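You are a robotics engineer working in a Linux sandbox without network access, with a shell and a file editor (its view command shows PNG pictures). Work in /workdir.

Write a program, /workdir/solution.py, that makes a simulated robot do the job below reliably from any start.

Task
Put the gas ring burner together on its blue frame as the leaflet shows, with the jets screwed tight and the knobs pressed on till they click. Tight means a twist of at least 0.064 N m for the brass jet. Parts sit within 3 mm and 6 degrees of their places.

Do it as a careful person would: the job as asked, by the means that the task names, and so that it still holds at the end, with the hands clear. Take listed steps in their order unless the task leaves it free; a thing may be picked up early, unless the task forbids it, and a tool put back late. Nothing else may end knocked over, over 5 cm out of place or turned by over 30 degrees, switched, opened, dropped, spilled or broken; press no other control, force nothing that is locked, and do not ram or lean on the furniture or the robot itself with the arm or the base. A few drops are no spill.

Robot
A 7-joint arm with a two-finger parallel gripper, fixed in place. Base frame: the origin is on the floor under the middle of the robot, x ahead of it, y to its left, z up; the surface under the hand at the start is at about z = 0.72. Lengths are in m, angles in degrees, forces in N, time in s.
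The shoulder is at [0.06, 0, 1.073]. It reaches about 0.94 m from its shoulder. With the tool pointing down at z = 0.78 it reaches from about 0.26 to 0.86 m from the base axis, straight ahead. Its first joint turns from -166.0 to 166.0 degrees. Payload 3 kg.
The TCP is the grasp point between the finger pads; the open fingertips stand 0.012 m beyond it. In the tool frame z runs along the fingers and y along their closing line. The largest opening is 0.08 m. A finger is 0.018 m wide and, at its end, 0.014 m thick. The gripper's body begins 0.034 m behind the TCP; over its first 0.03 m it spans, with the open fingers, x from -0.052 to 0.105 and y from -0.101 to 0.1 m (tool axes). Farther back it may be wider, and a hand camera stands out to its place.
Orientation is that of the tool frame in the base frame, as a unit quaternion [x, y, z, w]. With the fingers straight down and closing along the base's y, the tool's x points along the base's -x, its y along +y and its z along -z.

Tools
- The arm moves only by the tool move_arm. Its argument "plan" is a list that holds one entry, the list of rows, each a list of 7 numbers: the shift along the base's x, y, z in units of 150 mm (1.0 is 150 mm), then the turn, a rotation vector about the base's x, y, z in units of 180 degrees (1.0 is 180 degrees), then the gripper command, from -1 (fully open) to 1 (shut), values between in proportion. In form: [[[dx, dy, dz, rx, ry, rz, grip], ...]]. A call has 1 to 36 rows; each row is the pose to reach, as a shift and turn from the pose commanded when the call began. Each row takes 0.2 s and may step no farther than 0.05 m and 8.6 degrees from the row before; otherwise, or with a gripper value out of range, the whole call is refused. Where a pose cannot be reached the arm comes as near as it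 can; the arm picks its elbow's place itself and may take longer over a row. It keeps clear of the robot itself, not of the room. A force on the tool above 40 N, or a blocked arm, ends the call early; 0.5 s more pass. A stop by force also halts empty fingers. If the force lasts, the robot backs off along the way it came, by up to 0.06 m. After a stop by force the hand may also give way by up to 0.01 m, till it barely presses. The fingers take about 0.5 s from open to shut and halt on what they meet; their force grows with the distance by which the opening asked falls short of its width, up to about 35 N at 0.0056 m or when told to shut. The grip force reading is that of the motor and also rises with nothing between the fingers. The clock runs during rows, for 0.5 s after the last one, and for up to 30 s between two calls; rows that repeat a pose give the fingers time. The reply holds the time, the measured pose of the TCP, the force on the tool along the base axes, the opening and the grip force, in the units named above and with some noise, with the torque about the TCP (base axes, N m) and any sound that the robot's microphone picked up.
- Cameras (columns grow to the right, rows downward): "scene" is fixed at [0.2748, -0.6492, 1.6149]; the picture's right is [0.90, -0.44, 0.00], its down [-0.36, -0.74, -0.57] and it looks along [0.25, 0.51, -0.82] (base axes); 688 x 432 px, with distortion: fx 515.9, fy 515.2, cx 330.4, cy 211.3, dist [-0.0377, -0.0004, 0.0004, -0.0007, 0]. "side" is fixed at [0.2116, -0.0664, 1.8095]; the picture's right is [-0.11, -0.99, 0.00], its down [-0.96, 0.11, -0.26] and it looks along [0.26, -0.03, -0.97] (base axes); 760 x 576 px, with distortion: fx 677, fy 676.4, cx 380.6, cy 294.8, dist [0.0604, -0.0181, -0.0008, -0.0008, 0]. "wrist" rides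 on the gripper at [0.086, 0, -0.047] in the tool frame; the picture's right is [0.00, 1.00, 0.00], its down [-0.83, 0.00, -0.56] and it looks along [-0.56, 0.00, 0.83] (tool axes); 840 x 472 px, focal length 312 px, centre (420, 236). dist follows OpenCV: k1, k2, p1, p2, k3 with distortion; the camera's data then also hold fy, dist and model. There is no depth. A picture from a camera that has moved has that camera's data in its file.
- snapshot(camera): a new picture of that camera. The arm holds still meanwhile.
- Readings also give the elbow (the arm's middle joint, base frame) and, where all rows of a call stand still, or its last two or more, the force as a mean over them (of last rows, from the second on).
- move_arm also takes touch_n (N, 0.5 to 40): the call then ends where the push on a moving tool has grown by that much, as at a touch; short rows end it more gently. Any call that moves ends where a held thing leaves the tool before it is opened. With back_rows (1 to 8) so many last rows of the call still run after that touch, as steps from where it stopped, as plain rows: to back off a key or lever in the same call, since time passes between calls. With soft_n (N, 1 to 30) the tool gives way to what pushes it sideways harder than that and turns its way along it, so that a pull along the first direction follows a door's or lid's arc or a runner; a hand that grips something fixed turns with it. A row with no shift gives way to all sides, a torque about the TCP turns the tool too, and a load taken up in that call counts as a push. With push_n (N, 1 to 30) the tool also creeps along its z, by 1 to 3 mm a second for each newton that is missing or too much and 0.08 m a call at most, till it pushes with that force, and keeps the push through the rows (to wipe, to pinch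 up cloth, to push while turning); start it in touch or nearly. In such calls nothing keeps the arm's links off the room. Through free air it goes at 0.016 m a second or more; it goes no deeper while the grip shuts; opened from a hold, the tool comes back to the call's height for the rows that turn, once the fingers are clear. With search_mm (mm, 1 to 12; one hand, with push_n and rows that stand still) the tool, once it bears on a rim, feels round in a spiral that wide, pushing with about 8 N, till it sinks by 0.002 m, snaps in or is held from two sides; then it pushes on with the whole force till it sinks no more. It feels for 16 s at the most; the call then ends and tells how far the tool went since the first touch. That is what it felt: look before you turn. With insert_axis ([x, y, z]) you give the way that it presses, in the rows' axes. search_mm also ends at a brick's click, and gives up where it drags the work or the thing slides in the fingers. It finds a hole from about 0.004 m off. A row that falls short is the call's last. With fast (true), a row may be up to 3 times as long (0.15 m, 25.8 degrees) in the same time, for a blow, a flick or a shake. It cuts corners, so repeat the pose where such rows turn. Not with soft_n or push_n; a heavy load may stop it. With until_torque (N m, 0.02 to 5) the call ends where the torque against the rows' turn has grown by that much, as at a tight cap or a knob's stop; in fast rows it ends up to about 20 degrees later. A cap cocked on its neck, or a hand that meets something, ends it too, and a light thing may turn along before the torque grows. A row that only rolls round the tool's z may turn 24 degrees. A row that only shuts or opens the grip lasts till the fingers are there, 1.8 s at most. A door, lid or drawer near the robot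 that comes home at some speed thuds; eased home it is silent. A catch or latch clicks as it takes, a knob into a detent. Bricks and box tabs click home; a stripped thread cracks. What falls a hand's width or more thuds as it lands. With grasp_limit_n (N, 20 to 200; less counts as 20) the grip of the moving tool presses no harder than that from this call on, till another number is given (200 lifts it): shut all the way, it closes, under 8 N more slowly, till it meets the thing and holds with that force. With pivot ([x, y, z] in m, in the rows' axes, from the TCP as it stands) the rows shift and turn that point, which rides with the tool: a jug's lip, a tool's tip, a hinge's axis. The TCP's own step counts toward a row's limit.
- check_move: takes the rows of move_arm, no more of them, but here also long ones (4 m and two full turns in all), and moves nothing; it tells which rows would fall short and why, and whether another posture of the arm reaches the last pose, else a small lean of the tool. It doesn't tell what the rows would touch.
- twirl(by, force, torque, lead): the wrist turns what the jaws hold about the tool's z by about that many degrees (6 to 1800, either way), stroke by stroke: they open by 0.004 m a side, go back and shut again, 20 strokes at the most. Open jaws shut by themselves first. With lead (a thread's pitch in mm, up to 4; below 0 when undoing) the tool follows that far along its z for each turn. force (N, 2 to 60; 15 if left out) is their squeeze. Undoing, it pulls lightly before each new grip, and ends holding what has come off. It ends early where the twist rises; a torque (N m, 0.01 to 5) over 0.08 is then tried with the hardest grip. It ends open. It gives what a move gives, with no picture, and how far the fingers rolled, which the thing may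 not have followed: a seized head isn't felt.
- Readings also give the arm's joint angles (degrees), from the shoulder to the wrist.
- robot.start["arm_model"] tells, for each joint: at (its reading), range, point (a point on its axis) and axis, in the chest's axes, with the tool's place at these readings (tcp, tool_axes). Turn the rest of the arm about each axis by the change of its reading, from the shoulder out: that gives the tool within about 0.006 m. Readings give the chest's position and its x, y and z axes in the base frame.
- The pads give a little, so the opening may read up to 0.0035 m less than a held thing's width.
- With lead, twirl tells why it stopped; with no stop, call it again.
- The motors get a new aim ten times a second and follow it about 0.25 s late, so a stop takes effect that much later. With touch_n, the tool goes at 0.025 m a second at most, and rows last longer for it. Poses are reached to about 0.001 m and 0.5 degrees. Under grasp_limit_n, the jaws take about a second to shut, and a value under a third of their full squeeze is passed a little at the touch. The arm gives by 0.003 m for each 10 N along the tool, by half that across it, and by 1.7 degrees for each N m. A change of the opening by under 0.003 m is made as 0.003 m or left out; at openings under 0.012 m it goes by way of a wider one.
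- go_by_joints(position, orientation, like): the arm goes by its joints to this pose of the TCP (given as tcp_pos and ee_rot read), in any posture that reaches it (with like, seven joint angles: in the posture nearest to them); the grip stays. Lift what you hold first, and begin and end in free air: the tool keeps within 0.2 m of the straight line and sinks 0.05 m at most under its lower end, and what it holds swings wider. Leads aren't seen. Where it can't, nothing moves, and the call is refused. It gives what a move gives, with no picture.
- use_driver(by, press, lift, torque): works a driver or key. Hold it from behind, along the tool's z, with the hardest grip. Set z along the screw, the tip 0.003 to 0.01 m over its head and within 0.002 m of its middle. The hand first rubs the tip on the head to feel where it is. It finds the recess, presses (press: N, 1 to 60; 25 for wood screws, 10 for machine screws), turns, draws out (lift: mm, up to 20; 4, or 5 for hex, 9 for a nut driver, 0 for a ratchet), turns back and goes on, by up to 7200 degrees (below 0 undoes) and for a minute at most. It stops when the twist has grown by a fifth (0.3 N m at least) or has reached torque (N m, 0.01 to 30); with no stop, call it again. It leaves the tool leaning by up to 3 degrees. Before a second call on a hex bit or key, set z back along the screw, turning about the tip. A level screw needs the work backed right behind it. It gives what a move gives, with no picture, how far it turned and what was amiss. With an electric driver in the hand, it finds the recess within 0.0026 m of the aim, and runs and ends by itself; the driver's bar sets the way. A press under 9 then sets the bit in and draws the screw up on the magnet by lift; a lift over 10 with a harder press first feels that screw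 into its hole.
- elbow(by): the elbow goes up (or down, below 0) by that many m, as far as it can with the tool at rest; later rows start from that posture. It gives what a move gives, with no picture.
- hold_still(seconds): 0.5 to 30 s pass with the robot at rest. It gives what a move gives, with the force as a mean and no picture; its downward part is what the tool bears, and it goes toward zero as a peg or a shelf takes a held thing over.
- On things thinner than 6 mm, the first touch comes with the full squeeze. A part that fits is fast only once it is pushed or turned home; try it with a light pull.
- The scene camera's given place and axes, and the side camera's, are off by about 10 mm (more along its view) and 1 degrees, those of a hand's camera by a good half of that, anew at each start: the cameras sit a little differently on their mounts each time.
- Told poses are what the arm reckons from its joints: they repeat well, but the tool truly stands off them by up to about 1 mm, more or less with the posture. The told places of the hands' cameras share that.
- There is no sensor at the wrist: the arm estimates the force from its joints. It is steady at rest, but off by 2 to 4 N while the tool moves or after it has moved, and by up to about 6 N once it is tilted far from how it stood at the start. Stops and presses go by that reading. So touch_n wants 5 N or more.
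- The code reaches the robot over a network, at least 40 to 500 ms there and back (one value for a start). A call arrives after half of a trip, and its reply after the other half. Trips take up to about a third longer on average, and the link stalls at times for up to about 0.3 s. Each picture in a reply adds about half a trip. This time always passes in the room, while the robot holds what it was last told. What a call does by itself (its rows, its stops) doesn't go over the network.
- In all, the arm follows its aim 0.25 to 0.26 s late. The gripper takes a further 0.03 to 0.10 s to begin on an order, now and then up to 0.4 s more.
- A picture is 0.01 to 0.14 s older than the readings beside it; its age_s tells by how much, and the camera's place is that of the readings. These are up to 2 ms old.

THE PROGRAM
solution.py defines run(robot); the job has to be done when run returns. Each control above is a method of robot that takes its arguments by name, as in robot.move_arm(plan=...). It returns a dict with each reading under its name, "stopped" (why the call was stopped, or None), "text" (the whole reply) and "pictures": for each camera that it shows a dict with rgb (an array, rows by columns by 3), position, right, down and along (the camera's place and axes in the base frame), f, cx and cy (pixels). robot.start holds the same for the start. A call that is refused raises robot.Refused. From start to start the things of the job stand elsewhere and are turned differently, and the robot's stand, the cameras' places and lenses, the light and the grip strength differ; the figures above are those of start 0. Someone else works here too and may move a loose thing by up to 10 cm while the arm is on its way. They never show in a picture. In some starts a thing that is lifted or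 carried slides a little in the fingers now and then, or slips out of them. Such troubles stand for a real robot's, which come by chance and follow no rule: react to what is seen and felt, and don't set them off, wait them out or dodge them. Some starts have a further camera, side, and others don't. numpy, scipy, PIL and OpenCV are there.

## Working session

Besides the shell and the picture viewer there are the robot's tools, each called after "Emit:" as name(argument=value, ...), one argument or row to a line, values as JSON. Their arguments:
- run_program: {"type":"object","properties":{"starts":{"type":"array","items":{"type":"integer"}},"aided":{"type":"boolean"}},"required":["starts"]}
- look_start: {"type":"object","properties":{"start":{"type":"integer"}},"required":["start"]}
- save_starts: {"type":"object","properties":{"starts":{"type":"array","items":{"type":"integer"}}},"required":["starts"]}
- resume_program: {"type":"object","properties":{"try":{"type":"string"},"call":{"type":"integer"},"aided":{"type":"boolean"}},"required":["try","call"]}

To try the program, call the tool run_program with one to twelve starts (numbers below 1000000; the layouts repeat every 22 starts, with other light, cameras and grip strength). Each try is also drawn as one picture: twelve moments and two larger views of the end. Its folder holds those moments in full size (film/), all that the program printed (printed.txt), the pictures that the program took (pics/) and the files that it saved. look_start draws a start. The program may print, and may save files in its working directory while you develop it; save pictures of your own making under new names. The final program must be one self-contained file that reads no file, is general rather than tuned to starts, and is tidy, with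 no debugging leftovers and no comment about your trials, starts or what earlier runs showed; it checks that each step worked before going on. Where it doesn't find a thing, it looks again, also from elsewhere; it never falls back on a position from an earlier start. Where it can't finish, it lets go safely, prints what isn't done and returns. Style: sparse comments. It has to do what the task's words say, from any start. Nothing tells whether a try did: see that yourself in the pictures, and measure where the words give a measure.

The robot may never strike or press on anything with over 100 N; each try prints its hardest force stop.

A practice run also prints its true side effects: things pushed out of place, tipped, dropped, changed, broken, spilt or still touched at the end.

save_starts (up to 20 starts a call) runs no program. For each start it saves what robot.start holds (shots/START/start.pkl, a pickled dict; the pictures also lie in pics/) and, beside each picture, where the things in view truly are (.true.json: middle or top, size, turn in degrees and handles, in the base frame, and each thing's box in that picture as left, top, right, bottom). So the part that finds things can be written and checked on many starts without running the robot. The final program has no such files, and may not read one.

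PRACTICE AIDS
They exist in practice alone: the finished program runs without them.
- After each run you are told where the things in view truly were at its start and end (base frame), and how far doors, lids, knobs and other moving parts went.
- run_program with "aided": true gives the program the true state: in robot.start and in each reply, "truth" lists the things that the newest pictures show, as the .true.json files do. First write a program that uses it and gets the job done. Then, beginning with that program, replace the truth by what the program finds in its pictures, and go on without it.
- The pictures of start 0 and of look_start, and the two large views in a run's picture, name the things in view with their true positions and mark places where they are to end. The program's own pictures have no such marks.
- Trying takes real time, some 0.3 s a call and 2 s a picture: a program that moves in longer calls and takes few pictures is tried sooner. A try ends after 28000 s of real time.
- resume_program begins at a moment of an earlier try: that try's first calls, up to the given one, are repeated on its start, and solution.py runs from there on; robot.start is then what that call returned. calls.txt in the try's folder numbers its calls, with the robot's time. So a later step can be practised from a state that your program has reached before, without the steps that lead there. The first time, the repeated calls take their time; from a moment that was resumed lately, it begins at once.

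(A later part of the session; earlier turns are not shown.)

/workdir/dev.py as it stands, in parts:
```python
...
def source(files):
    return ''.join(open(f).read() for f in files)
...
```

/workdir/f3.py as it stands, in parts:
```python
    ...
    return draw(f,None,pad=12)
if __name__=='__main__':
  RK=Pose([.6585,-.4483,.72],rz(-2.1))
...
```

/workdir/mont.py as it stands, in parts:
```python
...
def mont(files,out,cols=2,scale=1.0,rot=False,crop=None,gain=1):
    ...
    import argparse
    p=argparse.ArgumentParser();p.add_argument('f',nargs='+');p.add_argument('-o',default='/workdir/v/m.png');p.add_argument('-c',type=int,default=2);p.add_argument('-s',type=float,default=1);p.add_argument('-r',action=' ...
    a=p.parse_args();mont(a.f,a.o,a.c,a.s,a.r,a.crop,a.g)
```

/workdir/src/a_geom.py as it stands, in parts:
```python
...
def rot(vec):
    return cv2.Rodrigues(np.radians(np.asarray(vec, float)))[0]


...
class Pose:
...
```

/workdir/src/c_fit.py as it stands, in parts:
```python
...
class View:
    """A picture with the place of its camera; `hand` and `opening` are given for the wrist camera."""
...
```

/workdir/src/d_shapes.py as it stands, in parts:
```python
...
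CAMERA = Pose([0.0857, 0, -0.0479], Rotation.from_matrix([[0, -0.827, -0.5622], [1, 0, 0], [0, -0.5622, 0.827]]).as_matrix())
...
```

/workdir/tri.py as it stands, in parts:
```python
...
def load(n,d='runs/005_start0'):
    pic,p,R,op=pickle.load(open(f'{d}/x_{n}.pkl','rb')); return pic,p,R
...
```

```bash
cd /workdir && sed -e "s/\[.mean force[^]]*\].\]//" runs/006_start0/printed.txt | cut -c1-330 | head -150
```

```text
pads True
  pic 2
frame [ 0.65   -0.1808  0.72  ] 0.02364795785236046 0.9515418502202643
  pic 4
  pic 6
  pic 8
  pic 10
calib [ 0.0001  0.0001 -0.      0.0768 -0.0781  0.0047  0.6496 -0.181  -0.0307  0.7198] 0.9222980409421088 0.4105343983449562 [0.0001 0.0001 0.     0.0251 0.0316 0.0611 0.     0.0001 0.0693 0.0001]
stand 34.00000000000001 45 -1.0
stand 214.0 -25 -1.0
cannot stand
stand 35.0 45 -1.0
stand 215.0 -25 -1.0
cannot stand
stand -119.99999999999999 45 0.006035462993600797
  pic 13
inspect jet [-0.  -1.5 -0. ] yaw -4.7 share 1.00 err 0.37 [ 0.5482 -0.4791  0.727 ] ('brass jet', [0.544, -0.485, 0.727], -120.0, 90, [0.72, 0.734])
[35] at grasp, off [ 0.  -0.  -0.2] [-106.7 -306.    16.5] F [-1.6, -0.5, -1.3] M [0.12, -0.21, 0.12] op 0.0278 gf 0.0 q [-45, 66, -16, 69, 59, 78, 40] stop None 
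[36] shut [-106.7 -306.    16.6] F [-1.2, -0.6, -1.3] M [0.13, -0.21, 0.11] op 0.0146 gf 34.7 q [-45, 66, -16, 69, 59, 78, 40] stop None 
[38] lifted [-106.7 -306.1   45.9] F [-1.1, -0.8, -1.9] M [0.08, -0.31, -0.09] op 0.0146 gf 35.4 q [-44, 62, -16, 72, 58, 78, 41] stop None 
  pic 18
held [ 1.7 -0.  -1.1  0.  -0.1  0.1] share 0.96 err 0.27
[48] set, jet low 2.6 [-333.  -294.6   16.6] F [0.4, -1.7, -1.1] M [0.21, -0.14, 0.08] op 0.0146 gf 35.0 q [-74, 42, 17, 136, 23, -27, -26] stop None 
[49] opened [-332.9 -294.5   16.7] F [0.7, -1.9, -0.9] M [0.23, -0.11, 0.07] op 0.0278 gf 0.0 q [-74, 42, 17, 136, 23, -27, -26] stop None 
[53] elbow off 0.062 [-327.5 -305.2   76.4] F [-0.4, -1.1, -1.1] M [0.14, 0.0, -0.02] op 0.0278 gf 0.1 q [-38, 31, -22, 125, 23, 28, -16] stop None 
[54] elbow [-327.8 -306.2   76.5] F [0.4, -1.4, 0.1] M [0.05, 0.03, 0.07] op 0.0278 gf 0.2 q [-53, 29, -8, 126, 9, 26, -6] stop None ['out of reach, approached as far as the arm can: row 1']
  pic 25
inspect jet [-1.8  1.6  0. ] yaw 0.1 share 1.00 err 0.22 [ 0.3176 -0.4792  0.7198] ('brass jet', [0.318, -0.479, 0.728], 118.0, 0, [0.72, 0.737])
plan jet cost 0.1 rooms 6.0 6.0
[59] at grasp, off [-0.4  0.2 -0.3] [-332.3 -298.2   13.7] F [-0.6, -1.1, 0.1] M [0.09, -0.05, 0.2] op 0.0278 gf 0.2 q [-60, 36, -1, 125, 3, 19, -33] stop None 
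[60] shut [-332.3 -298.2   13.7] F [-0.6, -1.2, 0.0] M [0.1, -0.06, 0.2] op 0.0132 gf 34.7 q [-60, 36, -1, 125, 3, 19, -33] stop None 
[62] lifted [-332.5 -298.    43.9] F [0.8, -0.8, -1.1] M [0.11, -0.05, -0.01] op 0.0132 gf 34.6 q [-60, 32, -2, 126, 3, 22, -33] stop None 
  pic 30
held [ 0.2 -0.1 -0.8  0.2  1.4  0. ] share 1.00 err 0.42
[68] hover [-0.3 62.6 57.9] F [0.5, -0.3, -0.5] M [-0.07, -0.05, -0.06] op 0.0132 gf 35.0 q [-23, 37, 11, 114, -12, 30, -18] stop None 
  pic 32
held [ 1.3 -0.1 -1.5  0.1  2.8  0. ] share 0.95 err 0.36
frame [0.04 0.12 0.15 0.   0.   0.  ] share 0.82 err 0.58
[69] above, off [ 0.1 -0.2  0.6] [-0.3 62.7 52.7] F [0.1, -0.4, -0.7] M [-0.03, -0.11, 0.04] op 0.0132 gf 35.6 q [-22, 38, 11, 114, -13, 29, -18] stop None 
[71] down, part at [ 0.2 63.2 32.5] [-0.3 63.  46.2] F [-0.6, 0.0, 0.3] M [0.01, 0.06, 0.11] op 0.0132 gf 34.6 q [-22, 38, 10, 114, -13, 29, -18] stop stopped in row 3: the force on the tool changed by as much as was asked; the commanded pose now lies on the row's line, as far along as the tool got ["stopped in row 3: the force 
  pic 35
[123] twirl [ 0.  63.4 45.9] F [0.4, -0.6, -1.5] M [-0.11, -0.06, 0.08] op 0.0224 gf 0.0 q [-17, 38, 5, 114, -5, 29, -23] stop None ['mean force: [0.9, -0.58, -1.63]', 'fingers rolled: 720.0', 'strokes: 6']
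  pic 37
('brass jet', [0.65, -0.117, 0.759], 165.0, 0, [0.75, 0.767])
[181] twirl [-0.2 63.  46.2] F [-0.1, -1.3, -0.3] M [0.03, -0.11, -0.09] op 0.0221 gf 0.1 q [-16, 38, 5, 114, -6, 28, -32] stop the twist at the wrist rose to the torque asked for ['mean force: [-0.25, -1.29, -0.41]', 'fingers rolled: 701.0', 'strokes: 7', 'stopped: the twist at the wrist rose to the torque asked for']
  pic 39
('brass jet', [0.65, -0.117, 0.757], 174.0, 0, [0.748, 0.765])
plan air sleeve cost 0.0 rooms 7.0 11.9
  pic 42
inspect air sleeve [-0.5 -0.4  0. ] yaw -0.0 share 0.86 err 0.55 [ 0.3985 -0.1974  0.72  ] ('air sleeve', [0.399, -0.197, 0.738], 78.0, 0, [0.72, 0.756])
[190] at grasp, off [-0.2  0.1  0.4] [-251.3  -16.4   29.6] F [-0.4, -0.5, -0.9] M [-0.05, -0.06, 0.03] op 0.0392 gf 0.2 q [-27, 22, -2, 154, 6, 4, -22] stop None 
[192] shut [-251.3  -16.5   29.7] F [-0.6, -0.5, -1.0] M [0.04, 0.05, 0.08] op 0.0251 gf 35.2 q [-27, 22, -2, 154, 6, 4, -22] stop None 
[193] lifted [-251.1  -16.1   59.5] F [0.8, 0.0, -1.1] M [0.01, 0.1, -0.15] op 0.0251 gf 34.8 q [-25, 16, -4, 156, 5, 8, -22] stop None 
  pic 47
held [ 1.8  0.  -1.8  0.  -0.  -0. ] share 0.59 err 0.46
[197] hover [-0.1 -1.  85.4] F [-0.2, -1.0, -2.1] M [-0.01, 0.08, 0.03] op 0.0251 gf 35.2 q [-16, 35, -1, 112, 1, 33, -18] stop None 
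  pic 49
held [ 2.   0.  -2.8  0.2 -3.5  0. ] share 0.39 err 0.37
frame [-0.04 -0.22  0.29 -0.    0.    0.03] share 0.88 err 0.43
[198] above, off [-0.3  0.9  0.4] [-0.5  0.8 78.2] F [-0.9, -0.6, -0.3] M [-0.13, -0.1, 0.11] op 0.0251 gf 34.5 q [-16, 35, -1, 112, 1, 33, -17] stop None 
[201] down, part at [ 0.6  0.3 21.9] [ 0.4  0.5 51.4] F [-0.4, -1.2, 1.5] M [0.22, 0.05, 0.04] op 0.0251 gf 35.0 q [-16, 39, -1, 111, 1, 30, -18] stop stopped in row 8: the force on the tool changed by as much as was asked; the commanded pose now lies on the row's line, as far along as the tool got ["stopped in row 8: the force 
  pic 52
[202] opened [ 0.3  0.5 51.4] F [0.7, -1.5, -1.2] M [0.15, 0.02, 0.01] op 0.0311 gf 0.1 q [-16, 39, -1, 111, 1, 30, -18] stop None 
  pic 55
placed ('air sleeve', [0.65, -0.18, 0.76], 91.0, 0, [0.742, 0.778])
plan air sleeve cost 0.0 rooms 7.0 11.9
  pic 57
inspect air sleeve [-1.  -0.6 -0. ] yaw 0.0 share 0.79 err 0.50 [ 0.397  -0.2606  0.72  ] ('air sleeve', [0.398, -0.26, 0.738], 118.0, 0, [0.72, 0.756])
[211] at grasp, off [ 0.4 -0.3 -0.2] [-252.2  -80.    29. ] F [0.1, -0.4, -0.3] M [0.01, -0.09, 0.0] op 0.0389 gf 0.1 q [-32, 25, -4, 148, 10, 7, -29] stop None 
[212] shut [-252.3  -79.9   28.9] F [0.1, -0.4, -0.3] M [0.01, -0.08, 0.0] op 0.024 gf 34.8 q [-32, 25, -3, 148, 10, 7, -29] stop None 
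[214] lifted [-251.9  -79.9   58.8] F [-0.2, -1.2, -1.5] M [-0.04, -0.04, -0.13] op 0.024 gf 35.2 q [-30, 19, -6, 150, 9, 11, -28] stop None 
  pic 62
held [ 3.1 -0.  -2.6  0.3 -0.4  0. ] share 0.46 err 0.40
[218] hover [  0.5 -63.   85. ] F [0.7, -0.5, -0.5] M [0.03, -0.02, 0.07] op 0.024 gf 34.7 q [-20, 38, -2, 107, 2, 36, -24] stop None 
  pic 64
held [ 1.   0.  -2.3  0.3 -4.   0. ] share 0.42 err 0.44
frame [ 0.11  0.01 -0.07 -0.    0.    0.04] share 0.90 err 0.50
[219] above, off [-0.3  0.  -0.4] [  0.2 -62.9  76.3] F [-0.3, -1.8, -0.5] M [0.16, -0.16, -0.01] op 0.024 gf 35.3 q [-20, 38, -2, 107, 2, 35, -24] stop None 
[222] down, part at [ -0.1 -62.7  22. ] [  0.2 -62.6  50.7] F [-0.4, 0.7, 0.9] M [-0.13, -0.13, 0.1] op 0.024 gf 35.2 q [-20, 42, -2, 106, 2, 33, -24] stop stopped in row 8: the force on the tool changed by as much as was asked; the commanded pose now lies on the row's line, as far along as the tool got ["stopped in row 8: the f
  pic 67
[223] opened [  0.2 -62.6  50.7] F [0.3, 0.4, -0.8] M [-0.15, -0.12, 0.09] op 0.0311 gf 0.0 q [-20, 42, -2, 106, 2, 33, -24] stop None 
  pic 70
placed ('air sleeve', [0.65, -0.243, 0.76], 135.0, 0, [0.742, 0.778])
plan air sleeve cost 0.1 rooms 7.0 6.5
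  pic 72
inspect air sleeve [-0.5 -0.3 -0. ] yaw -0.0 share 0.68 err 0.36 [ 0.4085 -0.3863  0.72  ] ('air sleeve', [0.409, -0.386, 0.738], 151.0, 0, [0.72, 0.756])
[232] at grasp, off [ 0.3  0.5 -0.2] [-240.7 -204.9   29. ] F [0.3, -0.3, 0.0] M [0.02, 0.05, 0.08] op 0.0392 gf 0.2 q [-38, 32, -8, 130, 14, 18, -29] stop None 
[234] shut [-241.  -205.4   29.2] F [-0.8, 0.1, 0.7] M [-0.07, -0.13, 0.14] op 0.0251 gf 35.0 q [-37, 33, -9, 130, 13, 19, -28] stop None 
[235] lifted [-241.4 -205.6   59.2] F [-1.0, -0.8, -1.5] M [-0.06, -0.15, -0.16] op 0.0251 gf 35.0 q [-36, 28, -10, 131, 12, 22, -27] stop None 
  pic 77
held [ 2.7  0.1 -2.6  0.8 -0.3 -0. ] share 0.46 err 0.37
[240] hover [ 0.  63.9 84.8] F [0.2, -1.1, -1.1] M [0.1, -0.09, 0.04] op 0.0251 gf 35.2 q [-12, 33, 1, 115, -2, 32, -24] stop None 
  pic 79
held [ 1.   0.  -1.4  0.6 -0.4 -0. ] share 0.55 err 0.56
frame [ 0.16  0.14  0.33 -0.   -0.   -0.03] share 0.83 err 0.44
[242] above, off [ 0.2 -0.6  0.1] [ 0.3 62.7 77.5] F [0.1, -1.1, -0.4] M [0.13, 0.05, 0.09] op 0.0251 gf 34.8 q [-12, 34, 1, 115, -2, 32, -25] stop None 
[244] down, part at [ 0.6 62.8 21.8] [ 0.5 62.9 50.8] F [-1.2, 0.5, 0.5] M [-0.09, 0.0, 0.0] op 0.0251 gf 34.7 q [-12, 37, 1, 114, -2, 29, -25] stop stopped in row 8: the force on the tool changed by as much as was asked; the commanded pose now lies on the row's line, as far along as the tool got ["stopped in row 8: the force on
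  pic 82
[246] opened [ 0.5 62.9 50.8] F [0.1, 0.0, -1.3] M [-0.09, -0.01, -0.01] op 0.0311 gf 0.0 q [-12, 37, 1, 114, -2, 29, -25] stop None 
  pic 85
placed ('air sleeve', [0.651, -0.118, 0.76], -165.0, 0, [0.742, 0.778])
plan outer ring cost 0.5 rooms 6.0 14.0
  pic 87
inspect outer ring [ 0.5 -1.   0. ] yaw -0.1 share 0.88 err 0.32 [0.5795 0.081  0.72  ] ('outer burner ring', [0.579, 0.082, 0.732], -179.0, 0, [0.72, 0.744])
[254] at grasp, off [0.5 0.  0.1] [-115.1  305.9   17.3] F [0.0, -0.2, -0.1] M [0.02, -0.02, 0.12] op 0.0481 gf 0.1 q [7, 32, 6, 135, -14, 14, -21] stop None 
[256] shut [-115.2  305.7   17.3] F [0.1, -1.4, 1.1] M [0.19, 0.05, 0.04] op 0.0348 gf 35.2 q [7, 32, 6, 135, -14, 14, -20] stop None 
[257] lifted [-116.1  306.4   46.9] F [0.8, -0.8, -7.7] M [0.26, 0.21, 0.06] op 0.0348 gf 35.1 q [5, 27, 8, 137, -12, 17, -22] stop None 
  pic 92
held [-0.4  0.1 -0.1  0.1  0.   0.4] share 1.00 err 0.34
[262] hover [45.  44.7 89.4] F [0.0, -1.2, -5.9] M [0.28, -0.24, 0.11] op 0.0348 gf 34.7 q [-3, 39, -9, 103, 9, 39, 27] stop None 
  pic 94
held [-0.1  0.1 -0.2  0.1  0.   0.2] share 0.90 err 0.37
frame [ 0.02  0.12  0.2   0.   -0.   -0.01] share 0.81 err 0.51
[264] above, off [ 0.4 -0.5  0.4] [45.1 44.  81.7] F [-0.1, -1.3, -5.8] M [0.35, -0.28, 0.13] op 0.0348 gf 34.7 q [-4, 40, -9, 103, 10, 38, 27] stop None 
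[266] down, part at [ 1.3  0.1 49.3] [45.9 44.7 66.1] F [0.3, -1.9, -5.1] M [0.27, -0.17, -0.04] op 0.0348 gf 34.6 q [-4, 42, -9, 102, 10, 37, 27] stop stopped in row 5: the force on the tool changed by as much as was asked; the commanded pose now lies on the row's line, as far along as the tool got ["stopped in row 5: the force
  pic 97
[267] opened [44.9 44.  66.2] F [-0.3, -1.5, -2.3] M [0.08, -0.09, 0.0] op 0.0397 gf 0.1 q [-4, 42, -9, 103, 10, 36, 27] stop None 
  pic 100
placed ('outer burner ring', [0.651, -0.18, 0.781], 90.0, 0, [0.769, 0.793])
no plan inner head
no plan small crown
plan large crown cost 0.1 rooms 5.9 1.7
  pic 102
inspect large crown [ 0.6 -0.8  0. ] yaw 0.0 share 0.78 err 0.65 [0.6236 0.3132 0.72  ] ('large brass crown', [0.623, 0.314, 0.728], -4.0, 0, [0.72, 0.737])
[292] at grasp, off [ 0.1  0.3 -0. ] [ 15.6 446.4  17.2] F [0.0, 0.3, 0.6] M [-0.01, -0.11, 0.17] op 0.0397 gf 0.1 q [16, 49, 8, 97, -12, 34, -10] stop None 
[294] shut [ 15.6 446.1  17.1] F [-0.2, -1.0, 0.4] M [-0.08, 0.01, 0.06] op 0.0259 gf 35.3 q [16, 49, 8, 98, -12, 34, -10] stop None 
[295] lifted [ 15.5 446.5  47.5] F [0.1, 0.3, -3.3] M [-0.13, -0.18, -0.14] op 0.0259 gf 35.3 q [15, 46, 9, 99, -11, 36, -10] stop None 
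  pic 107
held [ 0.1 -0.1  0.4 -0.2 -0.1  0. ] share 0.80 err 0.36
[301] hover [  0.2 -63.7 102.6] F [-0.5, -1.5, -3.2] M [-0.02, -0.08, 0.01] op 0.0259 gf 34.9 q [-20, 35, -2, 107, 2, 37, -24] stop None 
  pic 109
held [ 0.  -0.2  0.1  0.  -0.2 -0. ] share 0.67 err 0.45
frame [-0.11  0.02  0.04 -0.    0.   -0.01] share 0.93 err 0.45
[302] above, off [0.5 0.  0.3] [  0.5 -63.6  95.6] F [-0.4, -0.1, -2.5] M [-0.19, 0.01, 0.11] op 0.0259 gf 35.2 q [-20, 36, -2, 107, 2, 37, -23] stop None 
[304] down, part at [ 0.6  0.1 68.6] [  0.3 -63.5  85.5] F [-0.6, -0.8, -1.3] M [0.03, -0.3, 0.09] op 0.0259 gf 34.5 q [-20, 38, -2, 106, 2, 36, -23] stop stopped in row 5: the force on the tool changed by as much as was asked; the commanded pose now lies on the row's line, as far along as the tool got ["stopped in row 5: the fo
  pic 112
[305] opened [  0.3 -63.5  85.5] F [-0.6, -1.7, -0.9] M [0.19, -0.18, 0.13] op 0.0308 gf 0.1 q [-20, 38, -2, 106, 2, 36, -23] stop None 
  pic 115
placed ('large brass crown', [0.65, -0.181, 0.795], -45.0, 0, [0.787, 0.804])
plan pan support cost 0.4 rooms 8.0 12.2
  pic 117
inspect pan support [-0.5 -0.4 -0. ] yaw -0.1 share 0.84 err 0.46 [ 0.6785 -0.384   0.728 ] ('pan support', [0.661, -0.383, 0.768], -2.0, 0, [0.728, 0.808])
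[313] at grasp, off [ 0.1 -0.1  0.2] [  28.1 -203.1   79.4] F [-1.2, -0.9, -1.0] M [0.17, -0.13, 0.02] op 0.024 gf 0.2 q [-29, 52, -4, 80, 4, 48, -32] stop None 
[314] shut [  28.2 -203.1   79.5] F [-1.0, -0.7, -0.9] M [0.15, -0.09, -0.02] op 0.0081 gf 35.2 q [-29, 52, -4, 80, 4, 48, -32] stop None 
[316] lifted [  28.3 -202.9  109.2] F [-0.6, -0.5, -2.9] M [-0.04, -0.17, -0.12] op 0.0081 gf 35.0 q [-29, 49, -4, 81, 4, 50, -32] stop None 
  pic 122
held [ 0.8  0.  -0.7 -0.   0.7  0.1] share 0.94 err 0.32
[321] hover [ 69.3  70.5 127.2] F [-0.6, -0.3, -1.7] M [0.14, -0.01, -0.16] op 0.0081 gf 35.4 q [-16, 37, 7, 100, -6, 44, -51] stop None 
  pic 124
held [-1.   0.   0.2  0.  -0.8  0.1] share 0.88 err 0.43
```

View /workdir/runs/006_start0/film.png

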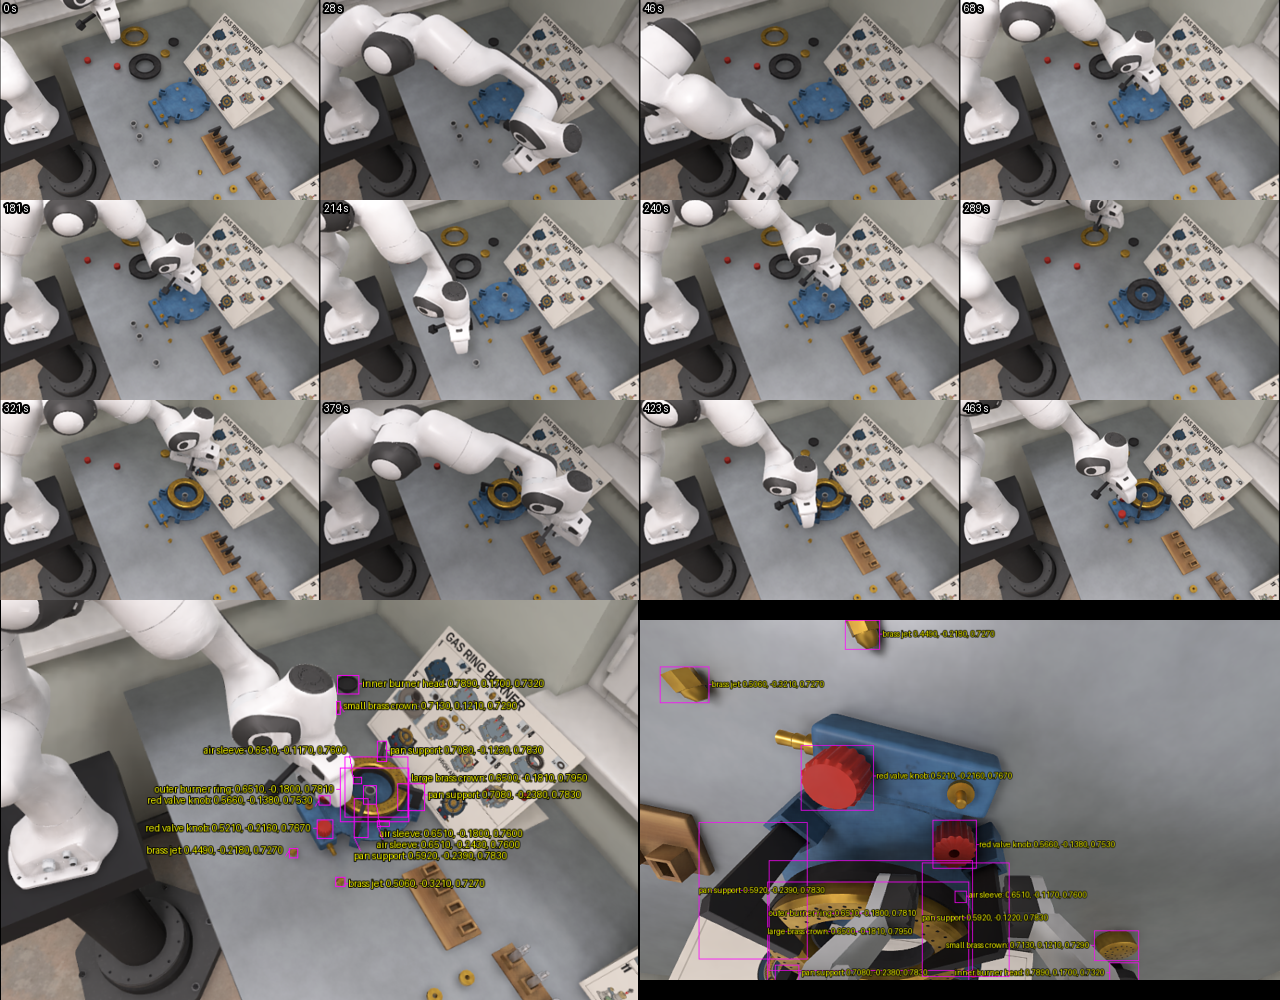

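```bash
cd /workdir && sed -e "s/\[.mean force[^]]*\].\]//" -e 's/stop stopped in row \(.\).*/TOUCH \1/' runs/006_start0/printed.txt | cut -c1-230 | tail -n +151 | grep -v "pic\|at grasp\|lifted" | head -80; cd runs/006_start0/pics; ls *wrist.png | tail -12 | tr '\n' ' '; cd /workdir; python mont.py runs/006_start0/pics/{030,032,035,039,049,094,109,124,201,205,207,210}_wrist.png -c 3 --crop 170 130 670 472 -s 1.25
```

```text
frame [-0.02 -0.26  0.02 -0.   -0.    0.02] share 0.97 err 0.34
[322] above, off [0.5 0.6 0. ] [ 70.5  70.7 119.4] F [-0.7, -1.4, -2.2] M [0.11, -0.19, 0.1] op 0.0081 gf 35.2 q [-16, 38, 7, 99, -6, 43, -51] stop None 
[325] down, part at [71.  70.2 23. ] [70.3 70.  94.3] F [0.7, -1.9, -0.9] M [0.18, -0.05, 0.13] op 0.0081 gf 34.7 q [-16, 41, 6, 99, -7, 41, -50] TOUCH 8
[326] opened [70.3 70.  94.3] F [0.6, -1.8, -0.6] M [0.15, -0.1, 0.13] op 0.014 gf 0.1 q [-16, 41, 6, 99, -7, 40, -50] stop None 
placed ('pan support', [0.708, -0.123, 0.783], 45.0, 0, [0.743, 0.823])
plan pan support cost 0.5 rooms 8.0 12.1
inspect pan support [ 0.  -1.8  0. ] yaw -0.3 share 0.89 err 0.53 [ 0.677  -0.4284  0.728 ] ('pan support', [0.659, -0.426, 0.768], -2.0, 0, [0.728, 0.808])
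[337] shut [  26.5 -246.7   78.9] F [0.3, -0.8, -1.0] M [-0.04, 0.0, 0.0] op 0.0081 gf 34.9 q [-32, 57, -4, 72, 4, 52, -34] stop None 
held [ 0.9  0.  -0.4 -0.   0.6  0. ] share 0.93 err 0.26
[342] hover [ 70.5 -70.3 126.8] F [-0.4, -0.5, -1.5] M [0.08, -0.08, 0.06] op 0.0081 gf 34.3 q [-12, 44, -10, 88, 9, 49, 19] stop None 
held [ 0.6  0.  -0.1  0.1  0.4 -0.1] share 0.85 err 0.32
frame [-0.06  0.19 -0.    0.   -0.   -0.03] share 0.97 err 0.64
[344] above, off [-0.4 -0.  -0.2] [ 69.5 -69.8 118.5] F [1.0, -1.8, -2.3] M [0.09, 0.03, 0.04] op 0.0081 gf 35.1 q [-12, 44, -10, 88, 10, 48, 19] stop None 
[346] down, part at [ 70.5 -70.7  23.3] [ 69.8 -69.8  94. ] F [0.3, -0.5, 0.2] M [-0.04, 0.16, 0.07] op 0.0081 gf 35.4 q [-13, 47, -10, 88, 10, 46, 19] TOUCH 7
[348] opened [ 69.8 -69.8  93.9] F [0.8, -0.8, -0.7] M [-0.02, 0.18, 0.07] op 0.014 gf 0.0 q [-13, 47, -10, 88, 10, 46, 19] stop None 
placed ('pan support', [0.708, -0.238, 0.783], -45.0, 0, [0.743, 0.823])
plan pan support cost 1.2 rooms 8.0 13.4
inspect pan support [-1.  -1.5  0. ] yaw -0.3 share 0.81 err 0.32 [ 0.675  -0.4721  0.728 ] ('pan support', [0.658, -0.47, 0.768], -2.0, 0, [0.728, 0.808])
[357] shut [  24.5 -290.9   79.7] F [0.1, -0.2, -0.3] M [-0.01, -0.13, 0.18] op 0.0081 gf 34.7 q [-35, 63, -4, 60, 4, 58, -37] stop None 
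held [ 0.9 -0.1 -0.7 -0.2  0.5 -0.6] share 0.93 err 0.24
[367] hover [-70.   70.6 128.2] F [-0.1, -0.6, -2.4] M [-0.05, -0.13, -0.09] op 0.0081 gf 35.0 q [-34, 20, 21, 131, -14, 31, -137] stop None 
held [-0.  -0.  -0.3 -0.1 -0.3 -0.6] share 0.99 err 0.34
frame [-0.06 -0.55  0.16 -0.    0.   -0.21] share 0.85 err 0.37
[369] above, off [ 0.1 -0.7  0.2] [-69.6  69.1 119.9] F [0.8, -1.0, -2.2] M [0.07, 0.09, 0.03] op 0.0081 gf 34.7 q [-34, 21, 21, 130, -15, 30, -137] stop None 
[371] down, part at [-69.9  70.1  22.6] [-69.1  69.4  94.1] F [-0.8, -1.8, -0.7] M [0.19, -0.22, 0.0] op 0.0081 gf 34.9 q [-32, 25, 19, 130, -17, 27, -135] TOUCH 8
[372] opened [-69.1  69.5  94.1] F [-0.7, -1.7, -0.4] M [0.18, -0.18, 0.01] op 0.014 gf 0.0 q [-33, 25, 19, 130, -17, 27, -135] stop None 
placed ('pan support', [0.592, -0.122, 0.783], 135.0, 0, [0.743, 0.823])
plan pan support cost 1.2 rooms 6.5 13.4
inspect pan support [-0.8 -1.5 -0. ] yaw -0.2 share 0.89 err 0.45 [ 0.6732 -0.5161  0.728 ] ('pan support', [0.656, -0.514, 0.768], -2.0, 0, [0.728, 0.808])
[386] shut [  23.2 -335.    78.5] F [0.0, -1.1, -0.4] M [0.16, 0.03, -0.01] op 0.0081 gf 34.9 q [-38, 75, -6, 38, 7, 67, -40] stop None 
held [ 0.5  0.  -0.5 -0.1  0.6  0. ] share 0.93 err 0.30
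[395] elbow off 0.071 [-70.3 -70.4 126. ] F [-0.4, -1.2, -3.1] M [0.13, -0.21, 0.21] op 0.0081 gf 34.6 q [4, 28, -30, 120, 23, 37, 93] stop None 
[396] elbow [-70.3 -70.5 126.1] F [0.2, -1.0, -1.9] M [0.02, -0.12, 0.04] op 0.0081 gf 34.9 q [-3, 27, -23, 121, 17, 36, 97] stop None ['out of reach, approached as far as the arm can: row 1']
[396] hover [-70.3 -70.5 126.1] F [0.2, -1.0, -1.9] M [0.02, -0.12, 0.04] op 0.0081 gf 34.9 q [-3, 27, -23, 121, 17, 36, 97] stop None ['out of reach, approached as far as the arm can: row 1']
held [-0.2  0.  -0.1 -0.   0.2 -0. ] share 0.92 err 0.31
frame [ 0.18  0.07  0.1  -0.    0.    0.01] share 0.90 err 0.41
[398] above, off [-0.4  0.3 -0. ] [-70.5 -70.1 118.4] F [0.4, -0.9, -1.2] M [0.09, -0.07, 0.11] op 0.0081 gf 34.8 q [-3, 28, -22, 121, 18, 34, 97] stop None 
[400] down, part at [-70.2 -70.9  23.2] [-69.9 -70.4  93.5] F [-1.0, 0.0, 0.5] M [-0.07, -0.07, 0.09] op 0.0081 gf 35.0 q [-4, 31, -21, 120, 20, 32, 96] TOUCH 7
[401] opened [-69.9 -70.4  93.5] F [-0.9, -0.6, -0.1] M [-0.06, -0.13, 0.08] op 0.014 gf 0.0 q [-4, 31, -21, 120, 20, 32, 96] stop None 
placed ('pan support', [0.592, -0.239, 0.783], -135.0, 0, [0.743, 0.823])
plan knob cost 0.1 rooms 6.5 4.2
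inspect knob [-0.4 -0.8 -0. ] yaw 0.0 share 0.65 err 0.41 [0.4556 0.1442 0.72  ] ('red valve knob', [0.456, 0.145, 0.731], -68.0, 0, [0.72, 0.742])
[416] shut [-194.3  325.2   15.8] F [-0.2, -0.8, -0.9] M [0.13, 0.01, 0.04] op 0.0305 gf 35.6 q [12, 27, 4, 148, -18, 6, -3] stop None 
held [-4.5 -0.   2.2  0.1 -2.5 -0. ] share 0.75 err 0.45
[423] hover [-128.8  -35.7   73.2] F [0.6, -1.2, 0.4] M [0.13, 0.01, 0.07] op 0.0305 gf 35.2 q [-21, 24, -4, 134, 3, 21, -12] stop None 
held [-3.1 -0.1  1.2  0.5 -1.4 -0. ] share 0.79 err 0.51
frame [ 0.42  0.37  0.31 -0.    0.    0.04] share 0.79 err 0.42
[424] above, off [-0.   0.1 -0.2] [-128.6  -35.6   65.7] F [-1.2, -0.5, -1.2] M [0.06, -0.21, -0.03] op 0.0305 gf 35.1 q [-22, 25, -3, 134, 4, 21, -13] stop None 
[426] down, part at [-128.5  -35.6   46.4] [-128.5  -35.7   62. ] F [-0.3, -1.8, 0.4] M [0.04, -0.14, 0.01] op 0.0305 gf 34.3 q [-22, 26, -3, 134, 4, 20, -13] TOUCH 3
[428] press [-128.5  -35.7   61. ] F [-3.3, -0.4, 7.5] M [0.02, -0.06, 0.0] op 0.0305 gf 34.9 q [-22, 26, -3, 134, 4, 20, -13] stop None 
[429] press [-128.8  -35.7   60.6] F [-7.0, 1.4, 13.9] M [0.13, -0.04, -0.01] op 0.0305 gf 35.0 q [-22, 26, -3, 134, 4, 20, -13] stop None 
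[431] press [-128.8  -36.    60. ] F [-3.3, -0.6, 5.7] M [0.01, 0.09, 0.11] op 0.0305 gf 35.2 q [-22, 26, -3, 134, 4, 20, -13] stop None 
[432] opened [-128.8  -36.1   52.5] F [0.7, -1.5, -0.1] M [0.09, 0.16, 0.01] op 0.0365 gf 0.0 q [-22, 27, -3, 134, 4, 19, -13] stop None 
placed ('red valve knob', [0.521, -0.216, 0.767], -119.0, 0, [0.756, 0.778])
plan knob cost 0.1 rooms 6.5 4.8
inspect knob [-0.9 -1.5  0. ] yaw -0.0 share 0.64 err 0.45 [0.3351 0.2495 0.72  ] ('red valve knob', [0.336, 0.251, 0.731], -13.0, 0, [0.72, 0.742])
[444] shut [-314.7  431.2   16.2] F [-0.5, -2.0, -1.3] M [0.22, -0.06, 0.08] op 0.0305 gf 35.2 q [33, 25, 2, 154, -33, 2, 5] stop None 
held [-4.8 -0.   2.1  0.2 -2.7  0. ] share 0.75 err 0.46
[451] hover [-128.6   35.9   74. ] F [0.1, -1.3, -0.3] M [0.07, -0.02, 0.08] op 0.0305 gf 34.6 q [-21, 22, 3, 139, -3, 19, -30] stop None 
held [-3.6  0.   1.2 -0.2 -1.9  0. ] share 0.74 err 0.46
frame [ 0.76  0.29  0.08 -0.    0.   -0.1 ] share 0.72 err 0.47
[453] above, off [ 0.1  0.2 -0.3] [-127.3   36.8   65.8] F [-0.2, -1.2, 0.5] M [0.14, -0.27, 0.18] op 0.0305 gf 34.9 q [-20, 23, 2, 139, -3, 18, -30] stop None 
[454] down, part at [-128.    36.6   46.2] [-127.2   36.7   62.2] F [-0.4, -0.5, -0.7] M [0.03, -0.1, -0.04] op 0.0305 gf 34.7 q [-20, 24, 2, 139, -3, 18, -30] TOUCH 3
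[456] press [-127.1   36.6   62.2] F [-2.8, 0.1, 7.3] M [0.15, -0.03, -0.04] op 0.0305 gf 35.2 q [-20, 24, 2, 139, -3, 18, -30] stop None 
[457] press [-127.1   36.6   62.2] F [-5.1, 1.1, 14.7] M [0.14, 0.04, -0.04] op 0.0305 gf 34.7 q [-20, 24, 2, 139, -3, 18, -30] stop None 
[459] press [-127.    36.6   62.2] F [-7.6, 1.8, 22.3] M [0.17, 0.11, -0.04] op 0.0305 gf 34.7 q [-20, 24, 2, 139, -3, 18, -30] stop None 
[461] opened [-127.    36.6   62. ] F [0.5, -0.6, -1.3] M [0.0, 0.09, -0.03] op 0.0365 gf 0.0 q [-20, 24, 2, 139, -3, 18, -30] stop None 
placed ('red valve knob', [0.566, -0.138, 0.753], -102.0, 175, [0.74, 0.766])
200_wrist.png 203_wrist.png 206_wrist.png 211_wrist.png 214_wrist.png 217_wrist.png 223_wrist.png 225_wrist.png 231_wrist.png 233_wrist.png 236_wrist.png 242_wrist.png [ WARN:0@0.016] global loadsave.cpp:275 findDecoder imread_('runs/006_start0/pics/030_wrist.png'): can't open/read file: check file path/integrity
Traceback (most recent call last):
  File "/workdir/mont.py", line 20, in <module>
    a=p.parse_args();mont(a.f,a.o,a.c,a.s,a.r,a.crop,a.g)
                     ~~~~^^^^^^^^^^^^^^^^^^^^^^^^^^^^^^^^
  File "/workdir/mont.py", line 6, in mont
    if crop: im=im[crop[1]:crop[3],crop[0]:crop[2]]
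                ~~^^^^^^^^^^^^^^^^^^^^^^^^^^^^^^^^^
TypeError: 'NoneType' object is not subscriptable
```

View /workdir/v/m.png

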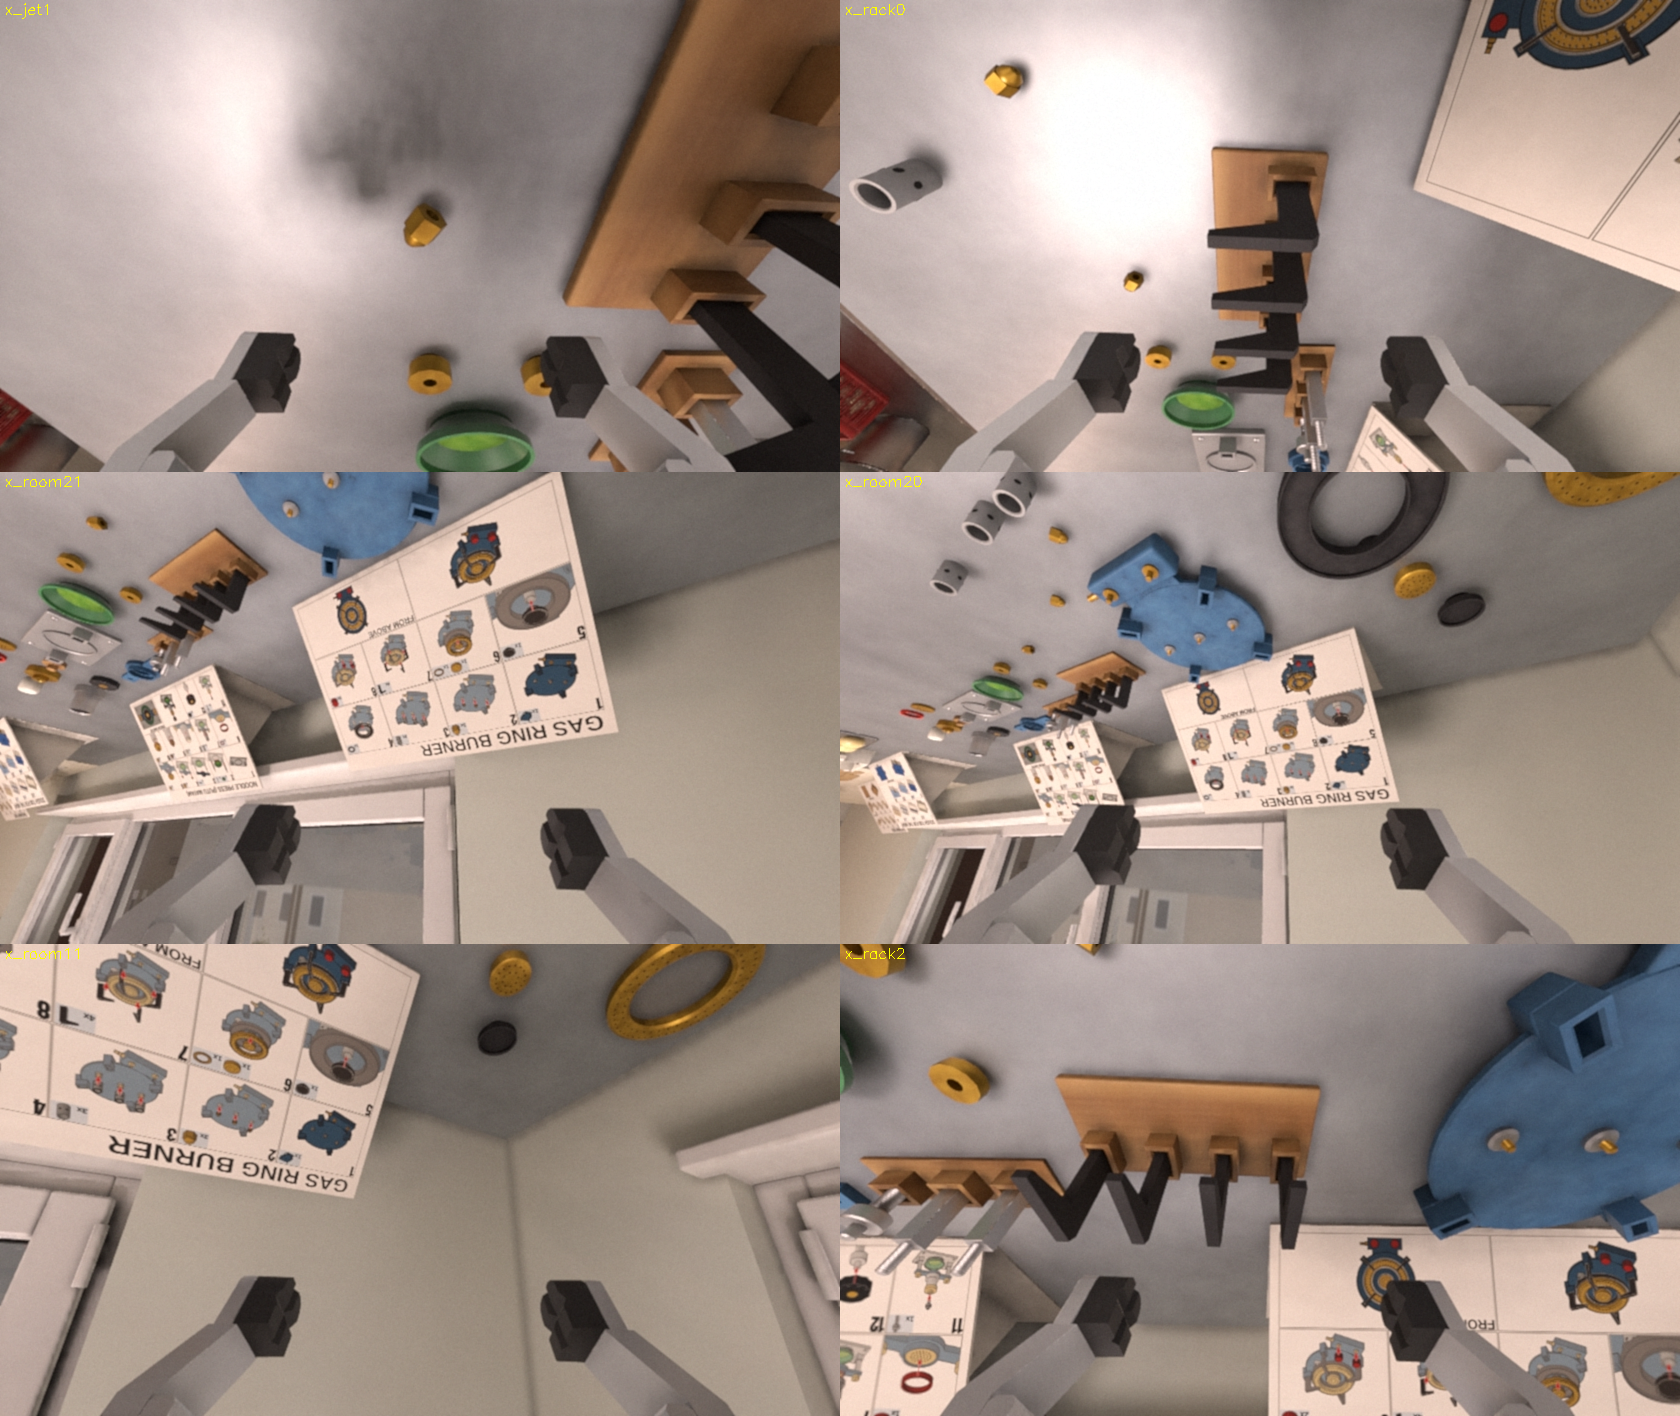

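```bash
cd /workdir && grep -n -i "sound\|click\|heard" runs/006_start0/printed.txt | cut -c1-300; sed -n '/^\[431\]/,/^\[432\]/p' runs/006_start0/printed.txt; cat > ld.py <<'E'
from dev import *
import glob as _g
exec(source(sorted(_g.glob('/workdir/src/*.py'))))
class Run:
    def __init__(s,d):
        s.d=d=_g.glob(f'/workdir/runs/{d}*')[0]; s.h={int(k):v for k,v in json.load(open(d+'/hands.json')).items()}
        fs=sorted([f for f in _g.glob(d+'/pics/*.png') if int(os.path.basename(f).split('_')[0])>0],key=lambda f:int(os.path.basename(f).split('_')[0]))
        s.f=dict(zip(sorted(s.h)[1:],fs)); s.f[0]=d+'/pics/000_wrist.png'
        s.mount=CAMERA
        for l in open(d+'/printed.txt'):
            if l.startswith('MOUNT'): x=eval(l[5:]); s.mount=Pose(x[:3],rot(x[3:]))
    def pic(s,n,f=None):
        f=f or s.f[n]; p=json.load(open(f[:-3]+'json')); p['rgb']=cv2.imread(f)[...,::-1].copy(); return p
    def view(s,n):
        p,q,op=s.h[n]; v=View(s.pic(n),opening=op)
        if 'wrist' in s.f[n]: v.hand=Pose(p,v.told.R@CAMERA.R.T); v.cam=v.hand*s.mount
        else: v.opening=None
        return v
    def fixed(s): return [View(s.pic(0,f)) for f in sorted(_g.glob(s.d+'/pics/000_s*.png'))]
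if __name__=='__main__':
    import argparse
    p=argparse.ArgumentParser();p.add_argument('run');p.add_argument('n',type=int,nargs='+');p.add_argument('-c',type=int,default=3);p.add_argument('-s',type=float,default=1.25);p.add_argument('--crop',type=int,nargs=4,default=[170,130,670,472]);p.add_argument('-f',action='store_true');p.add_argument('-g',type=float,default=1)
    a=p.parse_args();r=Run(a.run);ims=[]
    for n in a.n:
        im=cv2.imread(r.f[n]); c=a.crop
        if not a.f: im=im[c[1]:c[3],c[0]:c[2]]
        im=np.ascontiguousarray(im); cv2.putText(im,str(n),(4,16),0,.55,(0,255,255),1); ims.append(im)
    mont(ims,'/workdir/v/m.png',a.c,.75 if a.f and a.s==1.25 else a.s,gain=a.g)
E
python ld.py 006 30 32 35 39 49 94 109 124 187 190 207 210 2>&1 | tail -3; grep -n "pic" runs/006_start0/printed.txt | tail -14 | tr '\n' ' '
```

```text
[431] press [-128.8  -36.    60. ] F [-3.3, -0.6, 5.7] M [0.01, 0.09, 0.11] op 0.0305 gf 35.2 q [-22, 26, -3, 134, 4, 20, -13] stop None ['mean force: [-8.59, 2.16, 19.9]']
[432] opened [-128.8  -36.1   52.5] F [0.7, -1.5, -0.1] M [0.09, 0.16, 0.01] op 0.0365 gf 0.0 q [-22, 27, -3, 134, 4, 19, -13] stop None ['mean force: [-0.44, -1.4, -0.01]']
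    im=cv2.imread(r.f[n]); c=a.crop
                  ~~~^^^
KeyError: 190
205:  pic 173 210:  pic 176 212:  pic 179 215:  pic 182 220:  pic 187 223:  pic 189 228:  pic 192 233:  pic 198 236:  pic 200 241:  pic 205 244:  pic 207 249:  pic 210 254:  pic 216 256:  pic 217 
```

```bash
cd /workdir && python ld.py 006 30 32 35 39 49 94 109 124 182 189 207 210 2>&1 | tail -3
```

```text
(no output)
```

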